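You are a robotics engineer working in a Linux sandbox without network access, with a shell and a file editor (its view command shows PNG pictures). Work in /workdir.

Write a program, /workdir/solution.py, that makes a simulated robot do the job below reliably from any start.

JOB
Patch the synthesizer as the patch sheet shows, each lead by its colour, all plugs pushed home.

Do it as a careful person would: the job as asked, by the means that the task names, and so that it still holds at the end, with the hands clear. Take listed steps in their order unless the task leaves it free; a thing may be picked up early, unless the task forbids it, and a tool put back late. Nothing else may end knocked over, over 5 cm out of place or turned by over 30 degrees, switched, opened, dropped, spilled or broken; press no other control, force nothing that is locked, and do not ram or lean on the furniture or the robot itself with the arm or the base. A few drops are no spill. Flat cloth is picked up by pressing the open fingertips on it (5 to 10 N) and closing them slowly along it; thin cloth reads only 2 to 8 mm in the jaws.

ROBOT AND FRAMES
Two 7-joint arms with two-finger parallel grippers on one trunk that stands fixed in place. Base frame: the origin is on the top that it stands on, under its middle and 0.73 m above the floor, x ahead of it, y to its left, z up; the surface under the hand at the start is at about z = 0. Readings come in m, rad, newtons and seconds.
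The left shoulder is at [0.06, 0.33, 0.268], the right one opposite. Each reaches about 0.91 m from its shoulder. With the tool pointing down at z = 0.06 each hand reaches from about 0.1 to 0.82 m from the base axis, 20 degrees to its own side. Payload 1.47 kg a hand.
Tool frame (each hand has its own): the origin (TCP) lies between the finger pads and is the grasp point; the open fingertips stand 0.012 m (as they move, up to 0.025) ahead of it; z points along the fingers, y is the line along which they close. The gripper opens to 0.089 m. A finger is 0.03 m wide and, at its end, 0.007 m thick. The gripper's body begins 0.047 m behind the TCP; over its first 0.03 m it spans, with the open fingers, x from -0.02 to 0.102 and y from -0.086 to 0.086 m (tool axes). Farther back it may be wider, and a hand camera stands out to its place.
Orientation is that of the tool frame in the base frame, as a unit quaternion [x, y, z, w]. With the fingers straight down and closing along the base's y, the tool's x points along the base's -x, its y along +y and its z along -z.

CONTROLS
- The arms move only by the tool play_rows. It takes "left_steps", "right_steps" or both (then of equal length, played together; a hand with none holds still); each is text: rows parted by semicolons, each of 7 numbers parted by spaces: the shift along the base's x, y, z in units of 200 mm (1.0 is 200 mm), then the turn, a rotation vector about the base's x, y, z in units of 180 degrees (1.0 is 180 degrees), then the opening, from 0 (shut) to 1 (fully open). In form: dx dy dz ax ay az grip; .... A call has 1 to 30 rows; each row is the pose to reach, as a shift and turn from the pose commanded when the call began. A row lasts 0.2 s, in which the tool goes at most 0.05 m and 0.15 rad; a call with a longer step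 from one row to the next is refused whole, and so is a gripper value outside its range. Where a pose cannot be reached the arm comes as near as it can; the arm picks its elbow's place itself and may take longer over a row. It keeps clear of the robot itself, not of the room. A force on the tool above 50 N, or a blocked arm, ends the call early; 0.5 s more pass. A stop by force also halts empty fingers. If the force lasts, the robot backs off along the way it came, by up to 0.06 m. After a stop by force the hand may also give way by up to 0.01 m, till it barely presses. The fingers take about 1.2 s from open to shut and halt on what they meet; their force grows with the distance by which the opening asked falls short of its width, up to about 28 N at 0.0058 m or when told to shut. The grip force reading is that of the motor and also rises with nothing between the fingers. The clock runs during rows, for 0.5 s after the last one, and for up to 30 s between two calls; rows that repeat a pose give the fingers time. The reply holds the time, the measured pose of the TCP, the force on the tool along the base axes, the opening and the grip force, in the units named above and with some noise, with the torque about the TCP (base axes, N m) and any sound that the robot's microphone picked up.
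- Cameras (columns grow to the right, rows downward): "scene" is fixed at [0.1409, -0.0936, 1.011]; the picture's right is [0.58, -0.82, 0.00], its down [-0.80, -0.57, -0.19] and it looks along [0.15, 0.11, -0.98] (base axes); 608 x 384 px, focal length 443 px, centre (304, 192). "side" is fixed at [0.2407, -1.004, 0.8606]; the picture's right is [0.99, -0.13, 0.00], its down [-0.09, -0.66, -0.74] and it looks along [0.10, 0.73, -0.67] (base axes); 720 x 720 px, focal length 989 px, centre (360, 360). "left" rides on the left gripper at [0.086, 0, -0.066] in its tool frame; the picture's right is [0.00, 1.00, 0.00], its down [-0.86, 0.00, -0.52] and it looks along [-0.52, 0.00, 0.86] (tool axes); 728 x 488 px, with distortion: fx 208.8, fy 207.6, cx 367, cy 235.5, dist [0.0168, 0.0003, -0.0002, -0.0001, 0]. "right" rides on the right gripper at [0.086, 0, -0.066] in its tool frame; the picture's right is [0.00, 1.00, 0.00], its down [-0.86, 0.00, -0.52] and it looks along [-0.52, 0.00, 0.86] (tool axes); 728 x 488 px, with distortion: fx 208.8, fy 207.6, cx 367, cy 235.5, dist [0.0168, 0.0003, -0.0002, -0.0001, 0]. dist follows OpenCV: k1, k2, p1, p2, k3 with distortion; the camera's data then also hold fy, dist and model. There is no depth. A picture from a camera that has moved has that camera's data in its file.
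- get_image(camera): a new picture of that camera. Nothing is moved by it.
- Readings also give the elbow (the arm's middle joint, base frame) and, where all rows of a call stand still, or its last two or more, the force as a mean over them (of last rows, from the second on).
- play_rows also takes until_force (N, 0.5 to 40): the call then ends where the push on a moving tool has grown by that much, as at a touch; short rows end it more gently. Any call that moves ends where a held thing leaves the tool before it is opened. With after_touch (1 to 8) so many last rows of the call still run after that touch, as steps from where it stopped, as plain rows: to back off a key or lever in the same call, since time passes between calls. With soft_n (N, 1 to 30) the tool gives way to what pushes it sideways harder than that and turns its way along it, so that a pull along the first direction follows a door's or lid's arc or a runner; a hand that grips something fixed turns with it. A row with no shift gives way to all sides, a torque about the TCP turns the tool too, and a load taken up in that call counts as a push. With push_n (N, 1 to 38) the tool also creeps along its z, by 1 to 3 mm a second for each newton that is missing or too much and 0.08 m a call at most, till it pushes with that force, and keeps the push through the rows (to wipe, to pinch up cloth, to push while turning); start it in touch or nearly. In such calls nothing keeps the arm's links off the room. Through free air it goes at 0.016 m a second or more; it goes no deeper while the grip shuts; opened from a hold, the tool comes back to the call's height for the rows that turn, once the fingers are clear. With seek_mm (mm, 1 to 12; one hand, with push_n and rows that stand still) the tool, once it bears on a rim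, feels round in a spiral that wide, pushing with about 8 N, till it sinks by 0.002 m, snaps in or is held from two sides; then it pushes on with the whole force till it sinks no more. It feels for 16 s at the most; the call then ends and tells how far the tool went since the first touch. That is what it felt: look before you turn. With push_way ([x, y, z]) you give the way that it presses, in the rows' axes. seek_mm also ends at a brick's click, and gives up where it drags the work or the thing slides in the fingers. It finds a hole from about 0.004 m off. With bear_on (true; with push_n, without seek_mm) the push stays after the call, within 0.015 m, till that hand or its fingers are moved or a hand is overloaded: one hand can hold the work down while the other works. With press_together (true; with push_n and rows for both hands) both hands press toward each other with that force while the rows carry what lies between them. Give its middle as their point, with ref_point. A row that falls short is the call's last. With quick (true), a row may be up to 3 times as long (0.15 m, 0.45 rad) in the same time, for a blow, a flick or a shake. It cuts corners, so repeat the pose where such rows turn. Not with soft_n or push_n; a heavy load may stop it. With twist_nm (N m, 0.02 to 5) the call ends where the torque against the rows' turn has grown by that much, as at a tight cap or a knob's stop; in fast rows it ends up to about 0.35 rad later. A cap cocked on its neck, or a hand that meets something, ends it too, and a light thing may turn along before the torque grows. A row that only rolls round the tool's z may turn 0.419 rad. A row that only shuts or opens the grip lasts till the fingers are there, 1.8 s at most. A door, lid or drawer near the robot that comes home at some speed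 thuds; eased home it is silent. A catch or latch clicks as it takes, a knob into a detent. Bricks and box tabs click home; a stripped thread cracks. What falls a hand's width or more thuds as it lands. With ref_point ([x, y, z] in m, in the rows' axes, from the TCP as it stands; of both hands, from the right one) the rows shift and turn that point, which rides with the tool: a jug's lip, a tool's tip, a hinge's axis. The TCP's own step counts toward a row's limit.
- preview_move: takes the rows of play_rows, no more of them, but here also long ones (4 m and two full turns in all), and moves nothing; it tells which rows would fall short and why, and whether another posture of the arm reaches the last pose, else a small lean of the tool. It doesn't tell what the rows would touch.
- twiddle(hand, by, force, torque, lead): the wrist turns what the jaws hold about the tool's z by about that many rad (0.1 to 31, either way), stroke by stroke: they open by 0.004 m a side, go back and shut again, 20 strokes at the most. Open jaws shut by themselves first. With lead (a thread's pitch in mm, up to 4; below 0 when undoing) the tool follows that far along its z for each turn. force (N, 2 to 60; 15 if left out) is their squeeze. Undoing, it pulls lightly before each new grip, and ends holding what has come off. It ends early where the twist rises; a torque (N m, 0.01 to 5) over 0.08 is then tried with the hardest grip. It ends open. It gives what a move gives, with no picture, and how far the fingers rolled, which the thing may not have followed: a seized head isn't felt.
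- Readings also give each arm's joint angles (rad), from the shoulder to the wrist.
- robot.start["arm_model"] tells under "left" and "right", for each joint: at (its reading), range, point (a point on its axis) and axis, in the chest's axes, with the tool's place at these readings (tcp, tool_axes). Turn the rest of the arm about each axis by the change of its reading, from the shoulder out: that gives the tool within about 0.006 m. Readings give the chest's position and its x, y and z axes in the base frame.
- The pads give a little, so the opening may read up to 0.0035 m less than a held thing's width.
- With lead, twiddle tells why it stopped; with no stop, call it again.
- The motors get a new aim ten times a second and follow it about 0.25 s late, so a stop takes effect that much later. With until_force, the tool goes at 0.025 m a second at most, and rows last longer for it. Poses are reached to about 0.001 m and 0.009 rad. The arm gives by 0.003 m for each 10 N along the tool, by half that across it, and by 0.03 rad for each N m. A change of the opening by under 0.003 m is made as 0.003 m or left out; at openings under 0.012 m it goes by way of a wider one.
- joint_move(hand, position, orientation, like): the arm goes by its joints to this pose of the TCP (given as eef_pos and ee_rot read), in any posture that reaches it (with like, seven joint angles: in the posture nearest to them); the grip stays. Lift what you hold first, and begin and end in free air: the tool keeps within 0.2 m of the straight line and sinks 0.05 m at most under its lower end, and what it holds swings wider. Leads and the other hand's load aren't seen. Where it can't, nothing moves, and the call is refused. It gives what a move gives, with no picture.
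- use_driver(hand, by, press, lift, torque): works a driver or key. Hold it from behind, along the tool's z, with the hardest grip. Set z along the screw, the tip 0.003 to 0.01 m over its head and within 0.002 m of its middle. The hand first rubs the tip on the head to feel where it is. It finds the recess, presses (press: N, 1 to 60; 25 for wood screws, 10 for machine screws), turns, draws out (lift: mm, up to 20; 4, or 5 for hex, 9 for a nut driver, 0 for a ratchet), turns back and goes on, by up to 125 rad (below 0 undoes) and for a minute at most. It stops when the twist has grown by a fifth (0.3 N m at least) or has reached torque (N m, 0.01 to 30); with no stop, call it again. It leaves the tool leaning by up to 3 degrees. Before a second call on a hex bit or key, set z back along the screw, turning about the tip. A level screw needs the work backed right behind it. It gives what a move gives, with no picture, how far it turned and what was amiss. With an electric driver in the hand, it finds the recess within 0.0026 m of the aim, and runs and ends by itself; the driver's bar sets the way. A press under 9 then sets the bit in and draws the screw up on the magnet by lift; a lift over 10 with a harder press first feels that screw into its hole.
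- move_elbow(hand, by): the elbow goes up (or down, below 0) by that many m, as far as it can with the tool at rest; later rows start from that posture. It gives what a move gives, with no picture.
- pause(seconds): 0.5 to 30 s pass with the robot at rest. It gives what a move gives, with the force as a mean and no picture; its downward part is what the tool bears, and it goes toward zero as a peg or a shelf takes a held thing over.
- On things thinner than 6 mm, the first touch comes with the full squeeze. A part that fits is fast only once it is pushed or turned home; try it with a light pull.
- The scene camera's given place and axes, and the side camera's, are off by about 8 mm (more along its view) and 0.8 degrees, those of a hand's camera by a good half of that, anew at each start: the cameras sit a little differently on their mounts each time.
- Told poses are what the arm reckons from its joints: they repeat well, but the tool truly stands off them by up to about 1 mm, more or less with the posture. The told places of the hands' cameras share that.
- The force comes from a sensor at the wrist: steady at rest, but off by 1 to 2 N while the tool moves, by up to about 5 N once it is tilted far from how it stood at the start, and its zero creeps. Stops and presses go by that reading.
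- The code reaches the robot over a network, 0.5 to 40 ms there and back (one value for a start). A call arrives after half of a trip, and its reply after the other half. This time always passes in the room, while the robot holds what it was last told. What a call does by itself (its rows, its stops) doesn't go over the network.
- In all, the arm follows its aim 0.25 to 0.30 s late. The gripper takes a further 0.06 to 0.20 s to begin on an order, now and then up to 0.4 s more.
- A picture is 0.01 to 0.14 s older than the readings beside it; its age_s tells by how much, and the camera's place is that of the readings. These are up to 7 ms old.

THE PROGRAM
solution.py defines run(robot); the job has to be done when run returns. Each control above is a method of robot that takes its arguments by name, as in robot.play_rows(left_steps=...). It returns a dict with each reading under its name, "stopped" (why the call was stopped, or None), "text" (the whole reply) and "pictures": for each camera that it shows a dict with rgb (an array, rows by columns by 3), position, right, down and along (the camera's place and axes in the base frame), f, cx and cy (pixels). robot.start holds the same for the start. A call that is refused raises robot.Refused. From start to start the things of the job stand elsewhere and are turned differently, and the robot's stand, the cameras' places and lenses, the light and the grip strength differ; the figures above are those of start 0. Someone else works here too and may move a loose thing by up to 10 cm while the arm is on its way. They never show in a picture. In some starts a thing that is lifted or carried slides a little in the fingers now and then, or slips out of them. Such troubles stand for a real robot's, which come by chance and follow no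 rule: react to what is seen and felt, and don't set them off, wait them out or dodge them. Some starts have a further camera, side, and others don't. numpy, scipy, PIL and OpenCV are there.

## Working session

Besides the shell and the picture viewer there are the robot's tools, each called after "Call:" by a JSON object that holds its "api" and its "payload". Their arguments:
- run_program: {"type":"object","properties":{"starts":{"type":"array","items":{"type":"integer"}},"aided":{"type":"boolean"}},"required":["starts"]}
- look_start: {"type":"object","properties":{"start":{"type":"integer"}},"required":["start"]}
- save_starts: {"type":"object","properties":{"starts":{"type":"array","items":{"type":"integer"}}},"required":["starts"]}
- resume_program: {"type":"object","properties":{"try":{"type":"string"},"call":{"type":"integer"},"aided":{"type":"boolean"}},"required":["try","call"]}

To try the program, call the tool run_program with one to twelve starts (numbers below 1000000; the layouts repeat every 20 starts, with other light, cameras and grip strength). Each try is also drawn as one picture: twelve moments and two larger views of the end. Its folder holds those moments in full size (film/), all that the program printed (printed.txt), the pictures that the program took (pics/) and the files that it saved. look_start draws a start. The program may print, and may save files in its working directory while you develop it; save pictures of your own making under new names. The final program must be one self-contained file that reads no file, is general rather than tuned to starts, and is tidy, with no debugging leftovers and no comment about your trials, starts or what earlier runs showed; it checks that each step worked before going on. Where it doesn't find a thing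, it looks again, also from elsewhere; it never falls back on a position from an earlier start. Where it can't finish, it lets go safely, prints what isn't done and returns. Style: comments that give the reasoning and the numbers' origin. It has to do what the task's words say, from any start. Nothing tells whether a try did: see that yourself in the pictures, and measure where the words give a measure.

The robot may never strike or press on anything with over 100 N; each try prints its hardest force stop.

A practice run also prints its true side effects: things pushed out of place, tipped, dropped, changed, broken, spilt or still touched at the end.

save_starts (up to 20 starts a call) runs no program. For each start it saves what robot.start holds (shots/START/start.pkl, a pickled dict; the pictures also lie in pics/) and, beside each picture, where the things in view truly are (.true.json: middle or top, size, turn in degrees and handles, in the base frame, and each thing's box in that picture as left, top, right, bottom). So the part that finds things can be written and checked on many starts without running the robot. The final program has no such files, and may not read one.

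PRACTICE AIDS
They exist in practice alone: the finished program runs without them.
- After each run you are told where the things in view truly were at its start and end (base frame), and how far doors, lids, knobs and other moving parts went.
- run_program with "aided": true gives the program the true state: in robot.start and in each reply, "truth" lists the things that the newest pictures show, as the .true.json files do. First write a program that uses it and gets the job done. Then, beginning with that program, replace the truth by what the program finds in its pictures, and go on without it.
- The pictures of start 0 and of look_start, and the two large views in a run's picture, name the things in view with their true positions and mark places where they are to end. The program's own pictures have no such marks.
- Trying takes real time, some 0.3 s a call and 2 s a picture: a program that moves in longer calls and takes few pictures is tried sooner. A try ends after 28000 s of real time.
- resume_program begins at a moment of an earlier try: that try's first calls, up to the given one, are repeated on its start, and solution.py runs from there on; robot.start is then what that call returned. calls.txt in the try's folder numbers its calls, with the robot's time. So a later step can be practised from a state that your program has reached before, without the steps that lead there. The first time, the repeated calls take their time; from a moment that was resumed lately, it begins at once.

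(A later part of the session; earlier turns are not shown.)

```bash
cd /workdir && ls && wc -l src/*.py && cat src/a_head.py && cat build.sh && cat dev/debug.py
```

```text
build.sh
dev
lg
mine
mont.py
pics
runs
shots
solution.py
src
start0
  126 src/a_head.py
  409 src/b_see.py
  441 src/c_move.py
  585 src/d_job.py
 1561 total
"""Patch a desktop synthesizer as its patch sheet shows.

The hand cameras find the panel, calibrate themselves on its jack rings and read the sheet.
Each plug is then taken by its barrel with the hand leaning over its cord, so that it can be
stood upright over the jack with the hand still clear of the panel. A plug that lies too near
the case for that grip is first laid down in a freer place. Over the jack both cameras measure
how the plug sits in the fingers; then it is pushed in until it snaps home.

Lengths are in metres, forces in newtons, and angles in degrees except for the joints'.
"""
import functools
import itertools
from collections import namedtuple

import cv2
import numpy as np
from scipy.optimize import least_squares
from scipy.spatial.transform import Rotation

X, Y, Z = np.eye(3)
DOWN = np.diag([-1.0, 1.0, -1.0])  # the tool's axes with the fingers straight down

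# The things, as measured in rectified pictures. The synthesizer's frame has its origin on the
# bench under the middle of the case, with x away from the robot and y to the left.
BOARD_Z, PANEL_Z = 0.009, 0.0665
BOARD = ((-0.160, -0.370, -0.1), (0.160, 0.370, BOARD_Z))
CASE = ((-0.098, -0.164, -0.1), (0.098, 0.164, PANEL_Z))
CHEEKS = (((-0.098, 0.150, -0.1), (0.098, 0.164, 0.070)),
          ((-0.098, -0.164, -0.1), (0.098, -0.150, 0.070)))
KNOBS = ((0.036, -0.137, 0.0), (0.060, 0.137, 0.081))
ROWS = {"OUT": -0.006, "IN": -0.061}
JACKS = {(row, column): np.array([x, 0.125 - 0.05 * column, PANEL_Z])
         for row, x in ROWS.items() for column in range(6)}
RING = (0.0040, 0.0086)  # inner and outer radius of the bright ring round a jack

# The sheet leans back by 60 degrees and draws the six modules in the panel's own order.
SHEET_WIDTH, SHEET_LENGTH, SHEET_LEAN = 0.42, 0.304, 60
SHEET_PITCH, SHEET_ROWS, SHEET_HEADER = 0.0645, {"OUT": 0.1746, "IN": 0.124}, 0.254

# A plug, along its axis from the middle of its coloured barrel toward the tip.
TAIL, SHOULDER, COLLAR, TIP = -0.0305, -0.0165, 0.0185, 0.0485
BARREL_RADIUS, PIN_RADIUS = 0.0075, 0.0032
HOME_Z = PANEL_Z + COLLAR  # the barrel's middle once the collar is down on the jack
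CORD_LENGTH = 0.42
OVER_CORDS = 0.195  # the cords of seated plugs arch up to 0.17 m

# Each lead's hue with its tolerance, and the saturation that tells it from the most similar
# things near by (the wall and the board's rim for yellow, the bench mat for green).
COLOURS = {"red": (358, 14, 0.47), "yellow": (49, 11, 0.54),
           "green": (134, 22, 0.42), "blue": (224, 20, 0.40)}

Plug = namedtuple("Plug", "centre axis")  # the barrel's middle, and the way the tip points
Pose = namedtuple("Pose", "at axes")      # a frame's origin and its axes as columns

# A hand camera's nominal place in its tool frame (right, down and along as columns).
CAMERA = Pose(np.array([0.086, 0, -0.066]),
              np.array([[0, 1, 0], [-0.856, 0, -0.517], [-0.517, 0, 0.856]]).T)


class Trouble(Exception):
    """A step did not work; the caller may look again and retry."""


def unit(v):
    return v / np.linalg.norm(v, axis=-1, keepdims=True)


def turn(axis, degrees):
    return Rotation.from_rotvec(np.radians(degrees) * unit(np.asarray(axis, float))).as_matrix()


def angle_between(a, b):
    return np.degrees(np.arccos(np.clip(np.sum(unit(a) * unit(b), axis=-1), -1, 1)))


def turn_between(a, b):
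    """The rotation vector (rad) that takes the axes a to the axes b."""
    return Rotation.from_matrix(b @ a.T).as_rotvec()


def to_world(frame, points):
    return np.asarray(points) @ frame.axes.T + frame.at


def to_frame(frame, points):
    return (np.asarray(points) - frame.at) @ frame.axes


def box_corners(box):
    return np.array(list(itertools.product(*zip(*box))))


def box_distance(points, box):
    low, high = np.array(box)
    beyond = np.maximum(low - points, points - high)
    return np.linalg.norm(np.maximum(beyond, 0), axis=-1) + np.minimum(beyond.max(axis=-1), 0)


def segment_distance(points, a, b):
    share = np.clip((points - a) @ (b - a) / np.sum((b - a) ** 2), 0, 1)
    return np.linalg.norm(points - a - share[..., None] * (b - a), axis=-1)


def plug_points(plug, start=TAIL, end=TIP):
    return plug.centre + np.linspace(start, end, 10)[:, None] * plug.axis


def gripper_boxes(opening):
    """The gripper's outline in the tool frame, measured in side views; the fingertips first."""
    w = opening / 2
    finger = [((-0.0155, w, 0.012), (0.0155, w + 0.007, 0.025)),
              ((-0.0155, w, -0.018), (0.0155, w + 0.0135, 0.012)),
              ((-0.012, w, -0.030), (0.012, w + 0.022, -0.018)),
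              ((-0.012, w, -0.038), (0.012, w + 0.036, -0.030)),
              ((-0.012, w, -0.075), (0.012, w + 0.050, -0.038))]
    boxes = []
    for (x0, y0, z0), (x1, y1, z1) in finger:
        boxes += [((x0, y0, z0), (x1, y1, z1)), ((x0, -y1, z0), (x1, -y0, z1))]
    return boxes + [((-0.026, -0.040, -0.075), (0.026, 0.040, -0.050)),   # palm
                    ((-0.038, -0.052, -0.158), (0.038, 0.052, -0.075)),   # body
                    ((-0.038, -0.038, -0.200), (0.038, 0.038, -0.158)),   # flange
                    ((-0.057, -0.017, -0.122), (-0.035, 0.017, -0.084)),  # box on the body
                    ((0.035, -0.013, -0.130), (0.085, 0.013, -0.090)),    # camera bracket
                    ((0.076, -0.013, -0.100), (0.108, 0.013, -0.068))]    # camera


#!/bin/bash
# build.sh [final]
cd /workdir; cat src/a_head.py src/b_see.py src/c_move.py src/d_job.py > dev/clean.py
if [ "$1" = final ]; then cp dev/clean.py solution.py; else cat dev/clean.py dev/debug.py > solution.py; fi
python3 -m pyflakes dev/clean.py 2>/dev/null; python3 -c "import ast;ast.parse(open('/workdir/solution.py').read())"; wc -l dev/clean.py


# ======== development wrapper (not part of the final program) ========
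import time as _time, pickle as _pickle, traceback as _tb, os as _os
np.set_printoptions(precision=4, suppress=True, linewidth=220)
_LOG = open('log.txt', 'w'); _VIEWS = []; _T0 = _time.time(); _N = [0]
def _log(*a):
    print('[%4.0f]' % (_time.time() - _T0), *a, file=_LOG, flush=True)
_print = print
def print(*a, **k):
    if not k: _log('PRINT', *a)
    _print(*a, **k)
def _truth(job, colour=None):
    if 'truth' not in job.robot.start: return []
    r = job.robot.preview_move(left_steps='0 0 0 0 0 0 1')
    return [(t['name'][0], t['centre'], t['yaw'], t['tilt']) for t in r.get('truth', []) if 'plug' in t['name'] and (colour is None or colour in t['name'])]
def _fmt(p): return 'c%s ax%s' % (p.centre + 0.0085 * p.axis, p.axis.round(3))
_call = Job.call
def _dcall(self, control, **a):
    try: _call(self, control, **a)
    except Trouble as t:
        _log('  REFUSED', control, a, t); raise
    r = self.reading; h = a.get('hand') or ('left' if 'left_steps' in a else 'right')
    extra = [l.replace('the force on the tool changed by as much as was asked; the commanded pose now l','TOUCH|').split('|')[0][:400] for l in r['text'].split('\n') if not l.startswith(('left_', 'right_', 'chest', 'clock')) and 'joints allow' not in l]
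    dq = '' if 'like' not in a else 'dq%.2f' % np.abs(np.array(a['like']) - r[h + '_joint angles']).max()
    _N[0] += 1
    _log('   ', control[:5], h[0], '#%d' % _N[0], 't%.0f' % r['clock'], r[h + '_eef_pos'], 'q', np.round(r[h + '_joint angles'], 2), dq, 'F', r[h + '_wrist_force'], 'w', r[h + '_gripper_width'], a.get('until_force', ''), extra or '')
Job.call = _dcall
_view_of = Hand.view_of
def _dview(self, picture):
    v = _view_of(self, picture); v.index = len(_VIEWS)
    _VIEWS.append(dict(hand=self.name, picture={**picture, 'rgb': cv2.imencode('.jpg', picture['rgb'], [cv2.IMWRITE_JPEG_QUALITY, 97, cv2.IMWRITE_JPEG_SAMPLING_FACTOR, cv2.IMWRITE_JPEG_SAMPLING_FACTOR_444])[1]}, mount=self.camera.mount.copy(), gains=self.camera.gains.copy(),
                       grippers=[(tuple(p), w) for p, w in v.grippers], synth=self.scene.synth and tuple(self.scene.synth), seated=dict(self.scene.seated)))
    _log('    view', v.index, self.name, v.at.round(3)); return v
Hand.view_of = _dview
def _wrap(owner, name, show=None, truth=False):
    f = getattr(owner, name) if owner else globals()[name]
    def g(*a, **k):
        t = _time.time()
        if owner: _log(name, *[x for x in a[1:] if isinstance(x, (str, bool)) or (isinstance(x, tuple) and isinstance(x[0], str))])
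        try: r = f(*a, **k)
        except Trouble as e:
            _log('  <-', name, 'TROUBLE', e, _truth(a[0]) if truth else ''); raise
        if show: _log('  <-', name, '%.1fs' % (_time.time() - t), show(a, r))
        if truth: _log('     TRUTH', _truth(a[0], next((x for x in a[1:] if isinstance(x, str)), None)))
        return r
    setattr(owner, name, g) if owner else globals().__setitem__(name, g)
def _grip(g): return g and '%s %s open %.3f cost %.2f held %s %s q %s' % (g.hand.name, _fmt(g.plug), g.opening, g.cost, g.held.centre, g.held.axis.round(2), g.joints.round(2))
_SHOW = dict(
    calibrate=(lambda a, r: (a[0].scene.synth.at, a[0].scene.synth.axes[1, 0], [(h.camera.mount, h.camera.gains) for h in a[0].hands]), False),
    find_patch=(lambda a, r: (a[0].scene.sheet.at, a[0].patch), False),
    survey=(lambda a, r: {c: [_fmt(p) for p in v] for c, v in a[0].scene.loose.items()}, False),
    find_loose=(lambda a, r: [_fmt(p) for p in r], True), take=(lambda a, r: _fmt(in_world(a[1].hand.pose, a[1].hand.held)), True),
    choose_direct=(lambda a, r: r and (_grip(r[0]), r[1]), False), choose_grip=(lambda a, r: _grip(r), False), draw_out=(None, True),
    regrip=(None, False), insert=(None, True), push_home=(None, False), plug_in=(None, False), let_go=(None, False))
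def _probe(self, colour, look=False):
    for h in self.hands:
        if h.held is not None:
            if look: h.look()
            _log('  probe', _fmt(in_world(h.pose, h.held)), _truth(self, colour)); return
    _log('  probe', _truth(self, colour))
Job.probe = _probe
for _n, (_s, _t) in _SHOW.items():
    if hasattr(Job, _n): _wrap(Job, _n, _s, _t)
_wrap(None, 'fit_plug', lambda a, r: ([v.index for v in a[0]], a[1], _fmt(r[0]), r[1].round(2).tolist()))
_plug_in = Job.plug_in; _SNAP = []
def _snap(self, colour):
    sc = self.scene
    _SNAP.append(dict(clock=self.reading['clock'], synth=tuple(sc.synth), sheet=tuple(sc.sheet), seated=dict(sc.seated), loose={c: [tuple(p) for p in v] for c, v in sc.loose.items()}, reach=dict(sc.reach),
                      patch=self.patch, last=dict(self.last_seen), cams=[(h.camera.mount, h.camera.gains) for h in self.hands]))
    _pickle.dump(_SNAP, open('snaps.pkl', 'wb')); _log('SNAP', len(_SNAP) - 1, 'clock', self.reading['clock'])
    return _plug_in(self, colour)
Job.plug_in = _snap
_RESUME = None
def _resumed(robot):
    job = Job(robot); d = _pickle.loads(_RESUME); sc = job.scene
    sc.synth, sc.sheet, sc.seated, sc.reach, job.patch, job.last_seen = Pose(*d['synth']), Pose(*d['sheet']), d['seated'], d['reach'], d['patch'], d['last']
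    sc.loose = {c: [Plug(*p) for p in v] for c, v in d['loose'].items()}
    for h, (m, g) in zip(job.hands, d['cams']): h.camera.mount, h.camera.gains = m, g
    job.patch_all()
_run = run
def run(robot):
    try: (_resumed if robot.start['clock'] > 1 else _run)(robot)
    except Exception:
        _log(_tb.format_exc()); _print(_tb.format_exc()[-700:])
    finally:
        _pickle.dump(_VIEWS, open('views.pkl', 'wb')); _log('END')
```

```bash
cd /workdir && cat src/c_move.py
```

```text
# ---------------------------------------------------------------------------------- moving

@functools.lru_cache(maxsize=None)
def gripper_points(opening):
    """Points over the gripper's outline; the first 16 are the corners of the fingertips."""
    boxes = gripper_boxes(opening)
    points = [box_corners(box) for box in boxes[:2]]
    for box in boxes[2:]:
        ticks = [np.linspace(a, b, int(np.ceil((b - a) / 0.02)) + 1) for a, b in zip(*box)]
        grid = np.array(list(itertools.product(*ticks)))
        points.append(grid[box_distance(grid, box) > -1e-6])
    return np.concatenate(points)


def stack(poses):
    return Pose(np.array([pose.at for pose in poses]), np.array([pose.axes for pose in poses]))


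def carry_points(tools, points):
    """Points given in the tool frame, for each of a stack of tool poses."""
    return tools.at[:, None] + points @ tools.axes.transpose(0, 2, 1)


def blend(a, b, pivot=np.zeros(3)):
    """Poses after a and up to b, 25 mm or 0.15 rad apart; the tool's point pivot goes straight."""
    start, end, spin = to_world(a, pivot), to_world(b, pivot), turn_between(a.axes, b.axes)
    count = int(max(np.linalg.norm(end - start) / 0.025, np.linalg.norm(spin) / 0.15)) + 1
    poses = []
    for share in np.arange(1, count + 1) / count:
        axes = Rotation.from_rotvec(spin * share).as_matrix() @ a.axes
        poses.append(Pose(start + share * (end - start) - axes @ pivot, axes))
    return poses


def raised(pose, by):
    return Pose(pose.at + by * Z, pose.axes)


def shortfall(value, wanted):
    """0 where the value is as large as wanted, rising to 1 where it is nothing."""
    return np.maximum(1 - value / wanted, 0)


class Scene:
    """Where things are, and how much room they leave."""

    def __init__(self):
        self.synth = self.sheet = None
        self.seated = {}  # jack: colour
        self.loose = {}   # colour: plugs last seen lying about
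        # How far out each arm may go: a wall closes the bench's left end, the right one is open.
        self.reach = {1: 0.465, -1: 0.62}

    def jack(self, jack):
        return to_world(self.synth, JACKS[jack])

    def ground(self, points):
        """The height of the surface under each point."""
        local = to_frame(self.synth, points)[..., :2]
        height = np.zeros(local.shape[:-1])
        for low, high in (BOARD, CASE, *CHEEKS):
            height[np.all((local > low[:2]) & (local < high[:2]), axis=-1)] = high[2]
        return height

    def room(self, points):
        """Each point's distance from the bench, the board, the synthesizer and the sheet."""
        if self.synth is None:
            return points[..., 2] - 0.2  # until it is seen, keep well over the work
        local = to_frame(self.synth, points)
        room = functools.reduce(np.minimum, (box_distance(local, box) for box in
                                             (BOARD, CASE, KNOBS, *CHEEKS)), points[..., 2])
        # Until the sheet is read, all the room behind the board may be taken by it.
        sheet = self.sheet or Pose(to_world(self.synth, 0.16 * X), self.synth.axes)
        paper = Pose(sheet.at, sheet.axes @ turn(Y, -SHEET_LEAN))
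        half = SHEET_WIDTH / 2 if self.sheet else 0.5
        return np.minimum(room, box_distance(to_frame(paper, points),
                                             ((0, -half, -0.2), (SHEET_LENGTH, half, 0))))

    def cord_room(self, points):
        """Distance from the space that the cords of seated plugs arch through (0.17 m high)."""
        if not self.seated:
            return np.full(points.shape[:-1], np.inf)
        return box_distance(to_frame(self.synth, points), ((-0.2, -0.33, 0), (0.2, 0.33, 0.18)))

    def plug_obstacles(self, but=None):
        """Points along the plugs that stand or lie about."""
        plugs = [Plug(self.jack(jack) + (HOME_Z - PANEL_Z) * Z, -Z) for jack in self.seated]
        plugs += [plug for plugs in self.loose.values() for plug in plugs if plug is not but]
        return np.concatenate([np.zeros((0, 3))] + [plug_points(plug) for plug in plugs])

    def cord_stems(self):
        """Points along the seated plugs' cords, which rise straight for some 4 cm."""
        return np.array([self.jack(jack) + height * Z for jack in self.seated
                         for height in np.arange(0.055, 0.095, 0.008)]).reshape(-1, 3)

    def hand_room(self, tools, opening, but=None):
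        """The least room round the gripper at each tool pose; its tips may touch the ground."""
        points = carry_points(tools, gripper_points(opening))
        room = self.room(points[:, 16:]).min(axis=1)
        if self.synth is None:
            return room
        plugs = gripper_distances(tools, opening, self.plug_obstacles(but)) - BARREL_RADIUS
        return np.minimum(room, plugs.min(axis=1, initial=np.inf))


def gripper_distances(tools, opening, points):
    """The distance of each point from the gripper, at each tool pose."""
    local = (points - tools.at[:, None]) @ tools.axes
    return functools.reduce(np.minimum, (box_distance(local, box) for box in gripper_boxes(opening)))


class Arm:
    """An arm's kinematics, for many postures at once. The third joint is the spare one."""

    FREE = [0, 1, 3, 4, 5, 6]
    BENDS = np.linspace(-0.9, 0.9, 7)  # farther bends bring the shoulder near a singular posture
    # Balls round the upper arm, the elbow and its bulges, the forearm, the wrist and the hand.
    RADII = np.array([0.06, 0.06, 0.055, 0.055, 0.055, 0.05, 0.05, 0.05, 0.065, 0.05,
                      0.055, 0.065, 0.04, 0.03])

    def __init__(self, start, name):
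        model = start["arm_model"][name]
        chest = Pose(np.array(start["chest position"]), np.array(start["chest axes"]).T)
        self.told = np.array(model["at"])
        self.low, self.high = np.array(model["range"]).T
        self.high[3] = 3.04  # folded farther, the elbow brings the arm too near itself
        self.points = to_world(chest, model["point"])
        self.ways = unit(np.array(model["axis"]) @ chest.axes.T)
        self.tool = Pose(to_world(chest, model["tcp"]), Rotation.from_matrix(
            chest.axes @ np.array(model["tool_axes"]).T).as_matrix())
        self.crosses = np.array([np.cross(np.eye(3), way) for way in self.ways])
        self.side = 1 if name == "left" else -1

    def forward(self, joints):
        """The tool poses, and a point on each joint's axis and its direction."""
        angles = (np.atleast_2d(joints) - self.told)[..., None, None]
        turns = (np.eye(3) + np.sin(angles) * self.crosses
                 + (1 - np.cos(angles)) * (self.crosses @ self.crosses))
        axes, shift = np.tile(np.eye(3), (len(turns), 1, 1)), np.zeros((len(turns), 3))
        points, ways = np.empty((2, len(turns), 7, 3))
        for i in range(7):
            points[:, i], ways[:, i] = axes @ self.points[i] + shift, axes @ self.ways[i]
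            axes = axes @ turns[:, i]
            shift = points[:, i] - axes @ self.points[i]
        return Pose(axes @ self.tool.at + shift, axes @ self.tool.axes), points, ways

    def jacobian(self, tools, points, ways):
        # Turns are weighted by 0.3 m, about the distance from the wrist to the fingertips.
        columns = np.concatenate([np.cross(ways, tools.at[:, None] - points), 0.3 * ways], axis=2)
        return columns[:, self.FREE].transpose(0, 2, 1)

    def solve(self, goals, joints):
        """The postures that reach the goals, from these seeds; NaN where none is found."""
        joints = np.array(joints, float)
        for _ in range(20):
            tools, points, ways = self.forward(joints)
            x, z = tools.axes[..., 0], tools.axes[..., 2]
            roll = np.arctan2(np.sum(z * np.cross(x, goals.axes[..., 0]), axis=1),
                              np.sum(x * goals.axes[..., 0], axis=1))
            spin = np.cross(z, goals.axes[..., 2]) + z * roll[:, None]
            error = np.concatenate([goals.at - tools.at, 0.3 * spin], axis=1)
            there = np.abs(error).max(axis=1) < 1e-4
            if there.all():
                break
            jacobian = self.jacobian(tools, points, ways)
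            across = jacobian.transpose(0, 2, 1)
            step = np.linalg.solve(across @ jacobian + 2e-5 * np.eye(6), across @ error[..., None])[..., 0]
            joints[:, self.FREE] += step / np.maximum(1, np.abs(step[:, :5]).max(axis=1) / 0.4)[:, None]
        joints[~there] = np.nan
        return joints

    def postures(self, goals):
        """For each goal, the elbow-up posture at each bend."""
        goals = Pose(*(np.repeat(part, len(self.BENDS), axis=0) for part in goals))
        wrist = goals.at - 0.247 * goals.axes[..., 2] - self.points[0]
        seeds = np.tile([0, 0.1, 0, 2.2, 0, 1.0, 0], (len(wrist), 1))
        seeds[:, 2] = np.resize(self.BENDS, len(wrist))
        seeds[:, 0] = np.arctan2(wrist[:, 1], wrist[:, 0]) * self.ways[0, 2] - seeds[:, 2]
        joints = self.solve(goals, seeds)
        joints[:, [4, 6]] = (joints[:, [4, 6]] + np.pi) % (2 * np.pi) - np.pi
        return joints.reshape(-1, len(self.BENDS), 7)

    def balls(self, tools, points, ways):
        elbow, wrist = points[:, 3], points[:, 4]
        forearm = ways[:, 4] * np.sign(np.sum(ways[:, 4] * (wrist - elbow), axis=1))[:, None]
        arm = [(points[:, 1] + elbow) / 2, elbow, elbow + 0.065 * ways[:, 3],
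               elbow - 0.065 * ways[:, 3], wrist - 0.26 * forearm, wrist - 0.19 * forearm,
               wrist - 0.13 * forearm, wrist - 0.07 * forearm, wrist]
        hand = carry_points(tools, np.array([(0, 0, -0.22), (0, 0, -0.15), (0, 0, -0.07),
                                             (0, 0, -0.005), (0.09, 0, -0.09)]))
        return np.concatenate([np.stack(arm, axis=1), hand], axis=1)


class Hand:
    """Plans and makes one arm's moves. Long moves go by the joints, in short hops that have been
    checked, since the robot's own choice of elbow takes no heed of the room."""

    PARKED = np.array([0.1, -0.3, 0, 2.1, 0, 1.34, -2.3])  # fingers down, high at its own side

    def __init__(self, job, name):
        self.job, self.name, self.scene = job, name, job.scene
        self.arm, self.camera = Arm(job.reading, name), Camera()
        self.side = self.arm.side
        self.asked = self.width  # the opening last asked for
        self.held = None         # the plug in the fingers, in the tool frame
        self.other = None

    def read(self, what):
        return np.array(self.job.reading[f"{self.name}_{what}"])

    @property
    def pose(self):
        return Pose(self.read("eef_pos"), Rotation.from_quat(self.read("ee_rot")).as_matrix())

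    @property
    def joints(self):
        return self.read("joint angles")

    @property
    def width(self):
        return float(self.read("gripper_width"))

    @property
    def opening(self):
        return round(self.width, 3)

    @property
    def outline(self):
        """Points over the gripper and the plug that it holds, in the tool frame."""
        held = [] if self.held is None else [plug_points(self.held)]
        return np.concatenate([gripper_points(self.opening), *held])

    def costs(self, joints, other=None):
        """How awkward each posture is; infinite where it is not allowed.

        other: the other arm's posture for each, if it will not stand as it does now.
        """
        shape, joints = joints.shape[:-1], joints.reshape(-1, 7)
        valid = np.isfinite(joints).all(axis=1)
        joints = np.where(valid[:, None], joints, self.PARKED)
        state = self.arm.forward(joints)
        balls, radii = self.arm.balls(*state), Arm.RADII
        others = self.other.arm.balls(*self.other.arm.forward(
            self.other.joints if other is None else other))
        apart = np.linalg.norm(balls[:, :, None] - others[:, None], axis=-1) - radii[:, None] - radii
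        apart[:, 11:, 11:] = np.inf  # the grippers may meet; their outlines are checked instead
        foot = self.arm.points[0]
        room = np.min([
            (self.scene.reach[self.side] - self.side * balls[..., 1] - radii).min(axis=1) * 3,
            (self.scene.room(balls[:, :10]) - radii[:10]).min(axis=1) - 0.01,
            (np.linalg.norm(balls[..., :2], axis=-1) - radii).min(axis=1) - 0.05,  # the mast
            (segment_distance(balls[:, 8:], foot * (1, 1, 0), foot + 0.1 * Z)
             - radii[8:]).min(axis=1) - 0.065,
            apart.min(axis=(1, 2)) - 0.015], axis=0)
        slack = np.minimum(joints - self.arm.low, self.arm.high - joints).min(axis=1)
        agility = np.linalg.svd(self.arm.jacobian(*state), compute_uv=False)[:, -1]
        costs = (2 * shortfall(room, 0.04) ** 2 + 2 * shortfall(slack, 0.2) ** 2
                 + 2 * shortfall(agility, 0.07) ** 2 + 0.3 * np.abs(joints[:, 2]))
        allowed = valid & (room > 0) & (slack > 0.03) & (agility > 0.015)
        return np.where(allowed, costs, np.inf).reshape(shape)

    def best_postures(self, goals, other=None):
        joints = self.arm.postures(goals)
        costs = self.costs(joints, other if other is None or len(other) == 1
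                           else np.repeat(other, len(Arm.BENDS), axis=0))
        return joints[np.arange(len(joints)), costs.argmin(axis=1)], costs.min(axis=1)

    def route(self, poses, start):
        """The easiest unbroken run of postures from start through the poses, and its cost."""
        seeds = np.tile(start, (len(Arm.BENDS), 1))
        seeds[:, 0] += seeds[:, 2] - Arm.BENDS
        seeds[:, 2] = Arm.BENDS
        layers = []
        for pose in poses:
            layers.append(self.arm.solve(pose, seeds))
            seeds = np.where(np.isfinite(layers[-1]), layers[-1], seeds)
        costs = self.costs(np.array(layers))
        costs[:-1] /= len(poses)  # the last posture counts as much as all on the way
        before, totals, choices = start[None], np.zeros(1), []
        for layer, cost in zip(layers, costs):
            jump = np.nan_to_num(np.abs(layer[:, None] - before).max(axis=2), nan=9)
            options = totals + np.where(jump < 0.7, 0.5 * jump ** 2, np.inf)
            choices.append(options.argmin(axis=1))
            before, totals = layer, options.min(axis=1) + cost
        lane, path = totals.argmin(), []
        for layer, choice in zip(layers[::-1], choices[::-1]):
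            path.append(layer[lane])
            lane = choice[lane]
        return np.array(path[::-1]), totals.min()

    def swing(self, start, end):
        """Postures straight between two, if they keep the hand clear of everything."""
        path = np.linspace(start, end, int(np.abs(end - start).max() / 0.1) + 2)[1:]
        tools = self.arm.forward(path)[0]
        cords = self.scene.cord_room(carry_points(tools, self.outline))
        apart = gripper_distances(tools, self.opening, to_world(self.other.pose, self.other.outline))
        clear = (np.isfinite(self.costs(path)) & (cords.min(axis=1) > 0) & (apart.min(axis=1) > 0.02)
                 & (self.scene.hand_room(tools, self.opening) > 0.02))
        # Leaving a tight place is allowed, but not coming into another.
        return path if clear[-1] and clear[clear.argmax():].all() and clear.argmax() < 4 else None

    def way_to(self, goal):
        for stops in ([], [self.PARKED], [self.PARKED * (1, 1, 1, 1, 1, 1, 0)]):
            ends = [self.joints, *stops, goal]
            legs = [self.swing(a, b) for a, b in zip(ends, ends[1:])]
            if all(leg is not None for leg in legs):
                return np.concatenate(legs)
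            if self.held is not None:
                break  # its cord would not reach round by the parking place
        return None

    def follow(self, path, stray=0.008):
        """Go through a run of postures, in hops from which the run strays but little."""
        path = np.vstack([self.joints, path])
        places = self.arm.forward(path)[0].at
        done = 0
        while done < len(path) - 1:
            hop = done + 1
            while hop < len(path) - 1 and np.abs(path[hop + 1] - path[done]).max() < 0.9:
                straight = self.arm.forward(np.linspace(path[done], path[hop + 1], 30))[0].at
                strays = np.linalg.norm(places[done:hop + 2, None] - straight, axis=2).min(axis=1)
                if strays.max() > stray:
                    break
                hop += 1
            tool = self.arm.forward(path[hop])[0]
            self.job.call("joint_move", hand=self.name, position=tool.at[0].tolist(),
                          orientation=Rotation.from_matrix(tool.axes[0]).as_quat().tolist(),
                          like=path[hop].tolist())
            self.check()
            done = hop

    def travel(self, goal):
        """Take the hand up from where it is and over to a posture."""
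        self.rise()
        path = self.way_to(goal)
        if path is None:
            self.other.park()
            path = self.way_to(goal)
        if path is None:
            raise Trouble(f"the {self.name} arm has no clear way")
        self.follow(path)

    def park(self):
        if np.abs(self.joints - self.PARKED).max() > 0.2:
            self.rise()
            path = self.way_to(self.PARKED)
            if path is None:
                raise Trouble(f"the {self.name} arm has no clear way back")
            self.follow(path)

    def headroom(self, pose):
        """How far the hand has to go up from a pose to be over the cords."""
        return OVER_CORDS - to_world(pose, self.outline)[:, 2].min()

    def rise(self):
        by = self.headroom(self.pose)
        if by > 0.012:
            path, cost = self.route(blend(self.pose, raised(self.pose, by)), self.joints)
            if np.isfinite(cost):
                self.follow(path)
            else:
                self.slide(raised(self.pose, by), touch=15)

    def glide(self, goal, pivot=np.zeros(3)):
        """A straight move that is too long to leave the elbow to the robot."""
        path, cost = self.route(blend(self.pose, goal, pivot), self.joints)
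        if not np.isfinite(cost):
            raise Trouble(f"the {self.name} arm has no room for a straight move")
        self.follow(path, 0.002)

    def slide(self, goal, step=0.01, touch=None):
        """A short straight move. With touch (N) it ends at that push, and tells whether it did."""
        now = self.pose
        shift, spin = goal.at - now.at, turn_between(now.axes, goal.axes)
        count = min(int(max(np.linalg.norm(shift) / step, np.linalg.norm(spin) / 0.08)) + 1, 29)
        shares = [*(np.arange(1, count + 1) / count), 1.0]  # the last row lets the arm settle
        self.play([np.concatenate([shift / 0.2, spin / np.pi]) * share for share in shares],
                  **({"until_force": touch} if touch else {}))
        return self.check(touch)

    def grip(self, opening):
        self.asked = opening
        self.play([np.zeros(6)] * 2)

    def play(self, rows, **options):
        grip = min(self.asked / 0.089, 1.0)
        text = "; ".join(" ".join(f"{value:.5f}" for value in (*row, grip)) for row in rows)
        self.job.call("play_rows", **{f"{self.name}_steps": text}, **options)

    def check(self, touch=None):
        """Whether the last move ended at the touch asked for; any other stop is trouble."""
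        stopped = self.job.reading["stopped"]
        if self.held is not None and self.width < 0.003:
            self.held = None
            raise Trouble("the plug slipped out of the fingers")
        if stopped and not (touch and "as was asked" in stopped):
            raise Trouble(f"the {self.name} arm was stopped: {stopped}")
        return bool(stopped)

    def look(self):
        picture = self.job.robot.get_image(camera=self.name)["pictures"][self.name]
        return self.view_of(picture)

    def view_of(self, picture):
        return View(picture, self.camera, [(hand.pose, hand.width) for hand in (self, self.other)])

    def look_at(self, target, distance, dislike):
        """Take the empty hand where its camera sees the target, and take a picture.

        dislike gives a cost for each direction from the target to the camera.
        """
        self.rise()
        ways = np.array([turn(Z, bearing) @ turn(Y, -height) @ X for height in range(25, 90, 10)
                         for bearing in range(0, 360, 15 if height < 60 else 30)])
        eyes = np.concatenate([target + ways * distance * more for more in (1, 1.2, 1.4)])
        eye_costs = np.tile(dislike(ways), 3) + np.repeat([0, 0.4, 0.8], len(ways))
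        eye_costs += 5 * behind_case(self.scene.synth, target + 0.008 * Z, eyes)
        tilts = list(itertools.product(range(-30, 91, 30), (-30, -15, 0, 15), (-30, 0, 30)))
        turns = np.array([turn(Z, self.side * yaw) @ turn(Y, pitch) @ turn(X, roll) @ DOWN
                          for yaw, pitch, roll in tilts])
        # The camera's picture is clear of the fingers above its middle row.
        local = (target - eyes)[:, None, None] @ turns @ CAMERA.axes
        right, down = (local[..., 0, i] / np.maximum(local[..., 0, 2], 1e-3) for i in (0, 1))
        costs = (eye_costs[:, None] + 0.3 * right ** 2 + (down + 0.3) ** 2
                 + 0.2 * (1 + turns[:, 2, 2]))
        places = eyes[:, None] - turns @ CAMERA.at
        lowest = places[..., 2] + (turns[:, 2] @ gripper_points(self.opening).T).min(axis=1)
        costs[(np.abs(right) > 1) | (down < -0.75) | (down > -0.08) | (lowest < 0.19)] = np.inf
        order = np.argsort(costs, axis=None)[:np.isfinite(costs).sum()]
        for batch in np.array_split(order[:900], 6):
            i, j = np.unravel_index(batch, costs.shape)
            joints, awkward = self.best_postures(Pose(places[i, j], turns[j]))
            totals = costs[i, j] + awkward + 0.15 * np.abs(joints - self.joints).max(axis=1)
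            for k in np.argsort(totals)[:12]:
                path = self.way_to(joints[k]) if np.isfinite(totals[k]) else None
                if path is not None:
                    self.follow(path)
                    return self.look()
        raise Trouble(f"the {self.name} hand finds no place to look from")
```

```bash
cd /workdir && sed -n 1,330p src/d_job.py
```

```text
# -------------------------------------------------------------------------------- planning

# How to take a plug: the tool's pose and opening, the arm's posture, and the plug in the tool.
Grip = namedtuple("Grip", "hand plug tool opening joints held cost")

# Kinds of grip: the lean over the cord, the station along the plug, and the hand's turn.
# Leaning far, the fingers' corner takes the rear of the barrel and the plug can go straight in.
LEANING = [(lean, -0.010, 0) for lean in (40, 45, 50, 55, 60)]
STEEP = list(itertools.product((-25, -12, 0, 12, 25), [-0.004], (0, 180)))
BY_PIN = list(itertools.product((-25, -12, 0, 12, 25), [0.036], (0, 180)))

HOVER = 0.015  # the plug's tip over the panel when a carry ends


def in_tool(tool, plug):
    """A plug as the closing fingers set it: in the plane midway between them."""
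    return Plug(to_frame(tool, plug.centre) * (1, 0, 1), unit(plug.axis @ tool.axes * (1, 0, 1)))


def in_world(tool, held):
    return Plug(to_world(tool, held.centre), tool.axes @ held.axis)


def compose(frame, pose):
    return Pose(to_world(frame, pose.at), frame.axes @ pose.axes)


def backed(tool, by):
    return Pose(tool.at - by * tool.axes[:, 2], tool.axes)


def frame_of(plug):
    """A frame on a plug with x along it and y level."""
    level = np.cross(Z, plug.axis)
    y = unit(level) if np.linalg.norm(level) > 0.05 else Y
    x = unit(plug.axis - y * (plug.axis @ y))
    return Pose(plug.centre, np.column_stack([x, y, np.cross(x, y)]))


def find_grips(hand, plug, kinds):
    """The grips of these kinds that have room and that the arm can take, best first."""
    scene, frame = hand.scene, frame_of(plug)
    lying = plug.centre[2] - scene.ground(plug.centre[None])[0] < 0.011
    rolls = (0, -4, 4) if lying else (0, -10, 10, -25, 25, -45, 45)
    if abs(plug.axis[2]) > 0.7:
        rolls = range(-180, 180, 20)
    tools, costs, grips = [], [], []
    for (lean, station, flip), roll, skew in itertools.product(kinds, rolls, (0, -8, 8)):
        # A skewed hand swivels the plug into line as it closes.
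        axes = frame.axes @ turn(Z, skew) @ turn(X, roll) @ turn(Y, 180 - lean) @ turn(Z, 180)
        # The plug's axis crosses the pads at this point, 12 mm above their lowest corner.
        x, slope = -0.0105 * np.clip(lean / 35, -1, 1), np.radians(abs(lean))
        cross = np.array([x, 0, 0.025 - (0.012 - (0.0155 - abs(x)) * np.sin(slope)) / np.cos(slope)])
        tools.append(Pose(plug.centre + station * plug.axis - axes @ cross, axes @ turn(Z, flip)))
        costs.append(0.04 * abs(skew) + 0.01 * abs(roll)
                     + 0.02 * abs(lean - (54 if kinds is LEANING else 0)))
    tools = stack(tools)
    for opening in (0.030, 0.023):
        tips = carry_points(tools, gripper_points(opening)[:16])
        lift = np.maximum((scene.ground(tips) + 0.001 - tips[..., 2]).max(axis=1), 0)
        depths = 0.012 - lift * frame.axes[2, 2]
        poses = Pose(tools.at + lift[:, None] * Z, tools.axes)
        fit = np.flatnonzero((depths > 0.0042) & (lift < 0.012))
        room = scene.hand_room(Pose(poses.at[fit], poses.axes[fit]), opening, plug)
        fit, room = fit[room > 0.003], room[room > 0.003]
        if not len(fit):
            continue
        joints, awkward = hand.best_postures(Pose(poses.at[fit], poses.axes[fit]), Hand.PARKED[None])
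        totals = (np.array(costs)[fit] + awkward + 3 * shortfall(room, 0.009)
                  + 4 * shortfall(depths[fit], 0.007) + 0.5 * (opening < 0.03))
        for i, posture, total in zip(fit, joints, totals):
            if np.isfinite(total):
                tool = Pose(poses.at[i], poses.axes[i])
                grips.append(Grip(hand, plug, tool, opening, posture, in_tool(tool, plug), total))
    return sorted(grips, key=lambda grip: grip.cost)


def plan_descent(grip):
    """The postures that come straight down from over the cords to 3 cm above a grip, or None."""
    hand, near = grip.hand, raised(grip.tool, 0.03)
    first = blend(grip.tool, near)
    path, cost = hand.route(first + blend(near, raised(near, hand.headroom(near))), grip.joints)
    return path[len(first) - 1:][::-1] if np.isfinite(cost) else None


def upright(held, place, yaw):
    """The tool pose that stands a held plug upright with its tip at a place."""
    tilt = np.degrees(np.arctan2(held.axis[0], held.axis[2]))
    axes = turn(Z, yaw) @ DOWN @ turn(Y, -tilt)
    return Pose(place - axes @ (held.centre + TIP * held.axis), axes)


def carry_route(hand, start, joints, goal, held, floor, but=None):
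    """Postures that take a held plug from one tool pose to another, and their cost.

    Above the height floor the way is kept as low as there is room for, if need be by a bow
    toward the robot, as a high way would hoist the lead's other plug.
    """
    scene, lifts, ways = hand.scene, np.arange(0, 0.24, 0.015), []
    straight = blend(start, goal, held.centre)
    heights = np.array([to_world(pose, held.centre)[2] for pose in straight])
    stems = np.concatenate([scene.plug_obstacles(but), scene.cord_stems()])
    for bow in (0, 0.03, 0.06) if not floor else (0,):
        poses = [Pose(pose.at - bow * np.sin(np.pi * (i + 1) / len(straight)) * X, pose.axes)
                 for i, pose in enumerate(straight)]
        tools = stack([raised(pose, lift) for pose in poses for lift in lifts])
        plug = carry_points(tools, plug_points(held))
        apart = np.linalg.norm(plug[:, ::3, None] - stems, axis=-1).min(axis=(1, 2), initial=np.inf)
        bent = gripper_distances(tools, 0.015, scene.cord_stems()).min(axis=1, initial=np.inf)
        room = np.min([scene.hand_room(tools, 0.015, but), scene.room(plug).min(axis=1) - 0.005,
                       apart - 0.01, bent + 0.005], axis=0).reshape(len(poses), -1)
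        # Near its end the way needs no more room than the end itself has.
        needed = np.minimum(0.018, room[-1, 0] - 0.002 + 0.004 * np.arange(len(poses))[::-1])
        tight = (room < needed[:, None]) | (plug[..., 2].min(axis=1) < floor).reshape(room.shape)
        least = np.where(tight.any(axis=1), len(lifts) - tight[:, ::-1].argmax(axis=1), 0) * 0.015
        wanted = heights + np.maximum(least, np.append(least[1:], 0))
        # Go up once and down once.
        wanted = np.minimum(np.maximum.accumulate(wanted), np.maximum.accumulate(wanted[::-1])[::-1])
        marks = [start, raised(start, max(wanted[0] - heights[0], 0.025)),
                 *(raised(pose, max(lift, 0.025 - 0.008 * i))
                   if i < 4 else raised(pose, lift)
                   for i, (pose, lift) in enumerate(zip(poses, wanted - heights))), goal]
        ways.append((20 * (wanted.max() - heights[-1]) * (not floor) + 8 * bow, marks))
    detour, marks = min(ways, key=lambda way: way[0])
    path, cost = hand.route([pose for a, b in zip(marks, marks[1:]) for pose in blend(a, b)], joints)
    return path, cost + detour


def plan_carry(hand, start, joints, held, jack, floor, but=None):
    """The best way from a tool pose to the hover over a jack, its cost and the hand's yaw there."""
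    scene, place, yaws = hand.scene, hand.scene.jack(jack), np.arange(-180, 180, 10)
    tools = stack([upright(held, place + (COLLAR - TIP) * Z, yaw) for yaw in yaws])
    room = scene.hand_room(tools, 0.027, but)
    bent = shortfall(gripper_distances(tools, 0.027, scene.cord_stems()), 0.02).sum(axis=1)
    over_panel = scene.ground(carry_points(tools, CAMERA.at[None]))[:, 0] > BOARD_Z
    postures, costs = hand.best_postures(tools, Hand.PARKED[None])
    costs += (3 * shortfall(room, 0.01) + 0.1 * bent + 0.5 * over_panel
              + 0.3 * np.nan_to_num(np.abs(postures[:, 6] - joints[6])))
    costs[room < 0.003] = np.inf
    plans = [(np.inf, None, None)]
    for i in np.argsort(costs)[:10]:
        if costs[i] < plans[-1][0]:
            goal = upright(held, place + HOVER * Z, yaws[i])
            path, cost = carry_route(hand, start, joints, goal, held, floor, but)
            if costs[i] + cost < plans[-1][0]:
                plans.append((costs[i] + cost, path, yaws[i]))
            if len(plans) > 2:
                break
    return plans[-1]


def along_plug(held):
    """In the holder's frame, its pose with the fingers along the barrel, 13 mm short of the collar."""
    axes = np.column_stack([np.cross(Y, held.axis), Y, held.axis])
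    return Pose(held.centre + (0.0055 - 0.025) * held.axis, axes)


def vice_poses(held):
    """In the holder's frame, the other hand's poses on the pin, 8 mm clear of the collar.

    It closes at right angles to the holder, so its pads set the plug in just that plane in which
    it can slide between the holder's.
    """
    return [Pose(held.centre + 0.042 * held.axis - 0.014 * z,
                 np.column_stack([held.axis, np.cross(z, held.axis), z])) for z in (Y, -Y)]


def plan_meetings(holder, other_end):
    """Postures for the holder and for the other hand, 8 cm short of which of the vice poses.

    The plug and the other hand form a V over the cords. The best meeting comes first.
    """
    held, along = holder.held, along_plug(holder.held)
    tools, vices, choices, costs = [], [], [], []
    for choice, vice in enumerate(vice_poses(held)):
        down, across = unit(held.axis + vice.axes[:, 2]), unit(held.axis - vice.axes[:, 2])
        own = np.column_stack([across, np.cross(down, across), down])
        points = np.concatenate([holder.outline, to_world(vice, gripper_points(0.04))]) - held.centre
        for bearing, tilt, lean in itertools.product(range(50, 131, 20), (-15, 0, 15), range(-40, 41, 20)):
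            axes = turn(Z, holder.side * bearing) @ turn(Y, tilt) @ turn(X, lean) @ DOWN @ own.T
            if axes[2, 2] > -0.25:
                continue
            for x, y in itertools.product((0.29, 0.36), (-0.08, 0, 0.08)):
                place = np.array([x, holder.scene.synth.at[1] + y, OVER_CORDS - (points @ axes[2]).min()])
                tools.append(Pose(place - axes @ held.centre, axes))
                vices.append(backed(compose(tools[-1], vice), 0.08))
                choices.append(choice)
                costs.append(6 * np.linalg.norm(place - other_end))
    before, awkward = holder.best_postures(stack(tools))
    costs = costs + awkward + 0.3 * np.nan_to_num(np.abs(before - holder.joints).max(axis=1))
    fit = np.argsort(costs)[:min(200, np.isfinite(costs).sum())]
    if not len(fit):
        return []
    after, later = holder.best_postures(stack([compose(tools[i], along) for i in fit]))
    helping, also = holder.other.best_postures(stack([vices[i] for i in fit]), before[fit])
    totals = costs[fit] + later + also + np.nan_to_num(np.abs(after - before[fit]).max(axis=1)) ** 2 / 4
    return [(before[fit[k]], helping[k], choices[fit[k]])
            for k in np.argsort(totals)[:30] if np.isfinite(totals[k])]


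# --------------------------------------------------------------------------------- the job

class Job:
    def __init__(self, robot):
        self.robot, self.reading, self.scene = robot, robot.start, Scene()
        self.left, self.right = self.hands = Hand(self, "left"), Hand(self, "right")
        self.left.other, self.right.other = self.right, self.left
        self.patch = {}
        self.last_seen = {}  # colour: where to look first for its loose plugs

    def call(self, control, **arguments):
        try:
            self.reading = getattr(self.robot, control)(**arguments)
        except self.robot.Refused as refusal:
            raise Trouble(f"the robot refused a move: {refusal}") from None

    def hand_for(self, point):
        return self.left if point[1] > 0 else self.right

    def free_jacks(self):
        return [jack for jack in JACKS if jack not in self.scene.seated]

    def pose_hand(self, hand, at, axes):
        joints, cost = hand.best_postures(stack([Pose(np.asarray(at), axes)]))
        if not np.isfinite(cost[0]):
            raise Trouble(f"the {hand.name} hand cannot get there")
        hand.travel(joints[0])

    # ---- finding things

    def find_synth(self):
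        """Find the panel, in the pictures at the start or else from other places."""
        views = [hand.view_of(self.reading["pictures"][hand.name]) for hand in self.hands]
        for hand in self.hands:
            hand.grip(0.03)
        spots = iter(itertools.product((0.36, 0.28, 0.46), (0.12, -0.12, 0.25, -0.25)))
        while True:
            score, synth = max((find_panel(view, list(JACKS)) for view in views), key=lambda e: e[0])
            if score > 0.66:
                break
            spot = next(spots, None)
            if spot is None:
                raise Trouble("the synthesizer is nowhere to be seen")
            hand = self.hand_for(spot)
            self.pose_hand(hand, (*spot, 0.27), turn(Z, 20 * hand.side) @ DOWN)
            views = [hand.look()]
        self.scene.synth = synth
        # The bench runs on for 0.1 m or more past the board's end.
        self.scene.reach[1] = max(self.scene.reach[1], synth.at[1] + BOARD[1][1] + 0.085)

    def calibrate(self):
        """Fit both cameras' mounts, from views of the panel with the hand turned and tilted."""
        sightings = []
        middle = to_world(self.scene.synth, (-0.035, 0, PANEL_Z))
        for hand in self.hands:
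            hand.other.park()
            for yaw, pitch, roll in ((0, 0, 0), (60, -10, 0), (20, -30, 0), (-20, 10, -20)):
                axes = turn(Z, hand.side * yaw) @ turn(Y, pitch) @ turn(X, hand.side * roll) @ DOWN
                eye = middle - 0.23 * axes @ CAMERA.axes @ unit(np.array([0, -0.35, 1]))
                try:
                    self.pose_hand(hand, eye - axes @ CAMERA.at, axes)
                except Trouble:
                    continue
                view = hand.look()
                self.follow_synth(view, 0.012)
                sightings.append((view, find_rings(view, self.scene.synth, JACKS, 0.014)))
        self.scene.synth, miss = fit_panel(sightings, self.scene.synth,
                                           [hand.camera for hand in self.hands])
        for hand in self.hands:
            views = [view for view, rings in sightings if view.camera is hand.camera and len(rings) > 7]
            if len(views) < 2 or miss > 0.5:
                raise Trouble("the cameras could not be calibrated")
            balance_white(views[0], self.scene.synth)

    def follow_synth(self, view, reach=0.005):
        """Notice in a view from above if the synthesizer has been moved."""
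        scene, jacks = self.scene, self.free_jacks()
        shown = view.shows(to_world(scene.synth, [JACKS[jack] for jack in jacks])).sum()
        if shown < 4 or len(find_rings(view, scene.synth, jacks, reach)) > shown / 3:
            return False
        score, synth = find_panel(view, jacks)
        rings = find_rings(view, synth, jacks, 0.008) if score > 0.66 else {}
        if len(rings) < max(4, len(jacks) - 2):
            return False
        scene.synth = fit_panel([(view, rings)], synth)[0]
        return True

    def find_patch(self):
        """Read the sheet, from in front of it and, if that fails, from other places."""
        for x, y, z, pitch in ((0.13, 0, 0.38, -28), (0.08, 0.1, 0.38, -33), (0.08, -0.1, 0.38, -33),
                               (0.15, 0, 0.42, -20), (0.02, 0, 0.36, -38)):
            at = to_world(self.scene.synth, (x, y, z))
            hand = self.left if y > 0 else self.right
            try:
                hand.other.park()
                self.pose_hand(hand, at, self.scene.synth.axes @ turn(Y, pitch) @ DOWN)
                self.scene.sheet, self.patch = read_sheet(hand.look())
                return
            except Trouble as trouble:
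                print(f"Reading the sheet: {trouble}.")
        raise Trouble("the patch sheet could not be read")

    def may_be_loose(self, points):
        """Where a loose plug can be: not in the case, the sheet or a jack."""
        scene = self.scene
        free = (scene.room(points) > 0.002) & (points[:, 2] < 0.15)
        for jack in scene.seated:
            free &= segment_distance(points, scene.jack(jack), scene.jack(jack) + 0.04 * Z) > 0.013
        return free

    def look_round(self, hand, target, count=2):
        """Views of a place from well apart, from the open side of it."""
        outward = unit((target - self.scene.synth.at) * (1, 1, 0) + 4 * 0.1 * Z)
        views = []
        for _ in range(count):
            def dislike(ways):
                return angle_between(ways, outward) / 40 + sum(
                    4 * shortfall(angle_between(ways, view.at - target), 40) for view in views)
            views.append(hand.look_at(target, 0.27, dislike))
            self.follow_synth(views[-1])
        return views

    def survey(self):
        """Note where each lead's plugs lie."""
        for hand in self.hands:
            views = self.look_round(hand, to_world(self.scene.synth, (-0.09, hand.side * 0.26, 0.016)))
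            for colour in self.patch:
                plugs = find_plugs(views, colour, self.scene.synth, self.may_be_loose)
                if len(plugs) > len(self.scene.loose.get(colour, ())):
                    self.scene.loose[colour] = plugs[:2]
```

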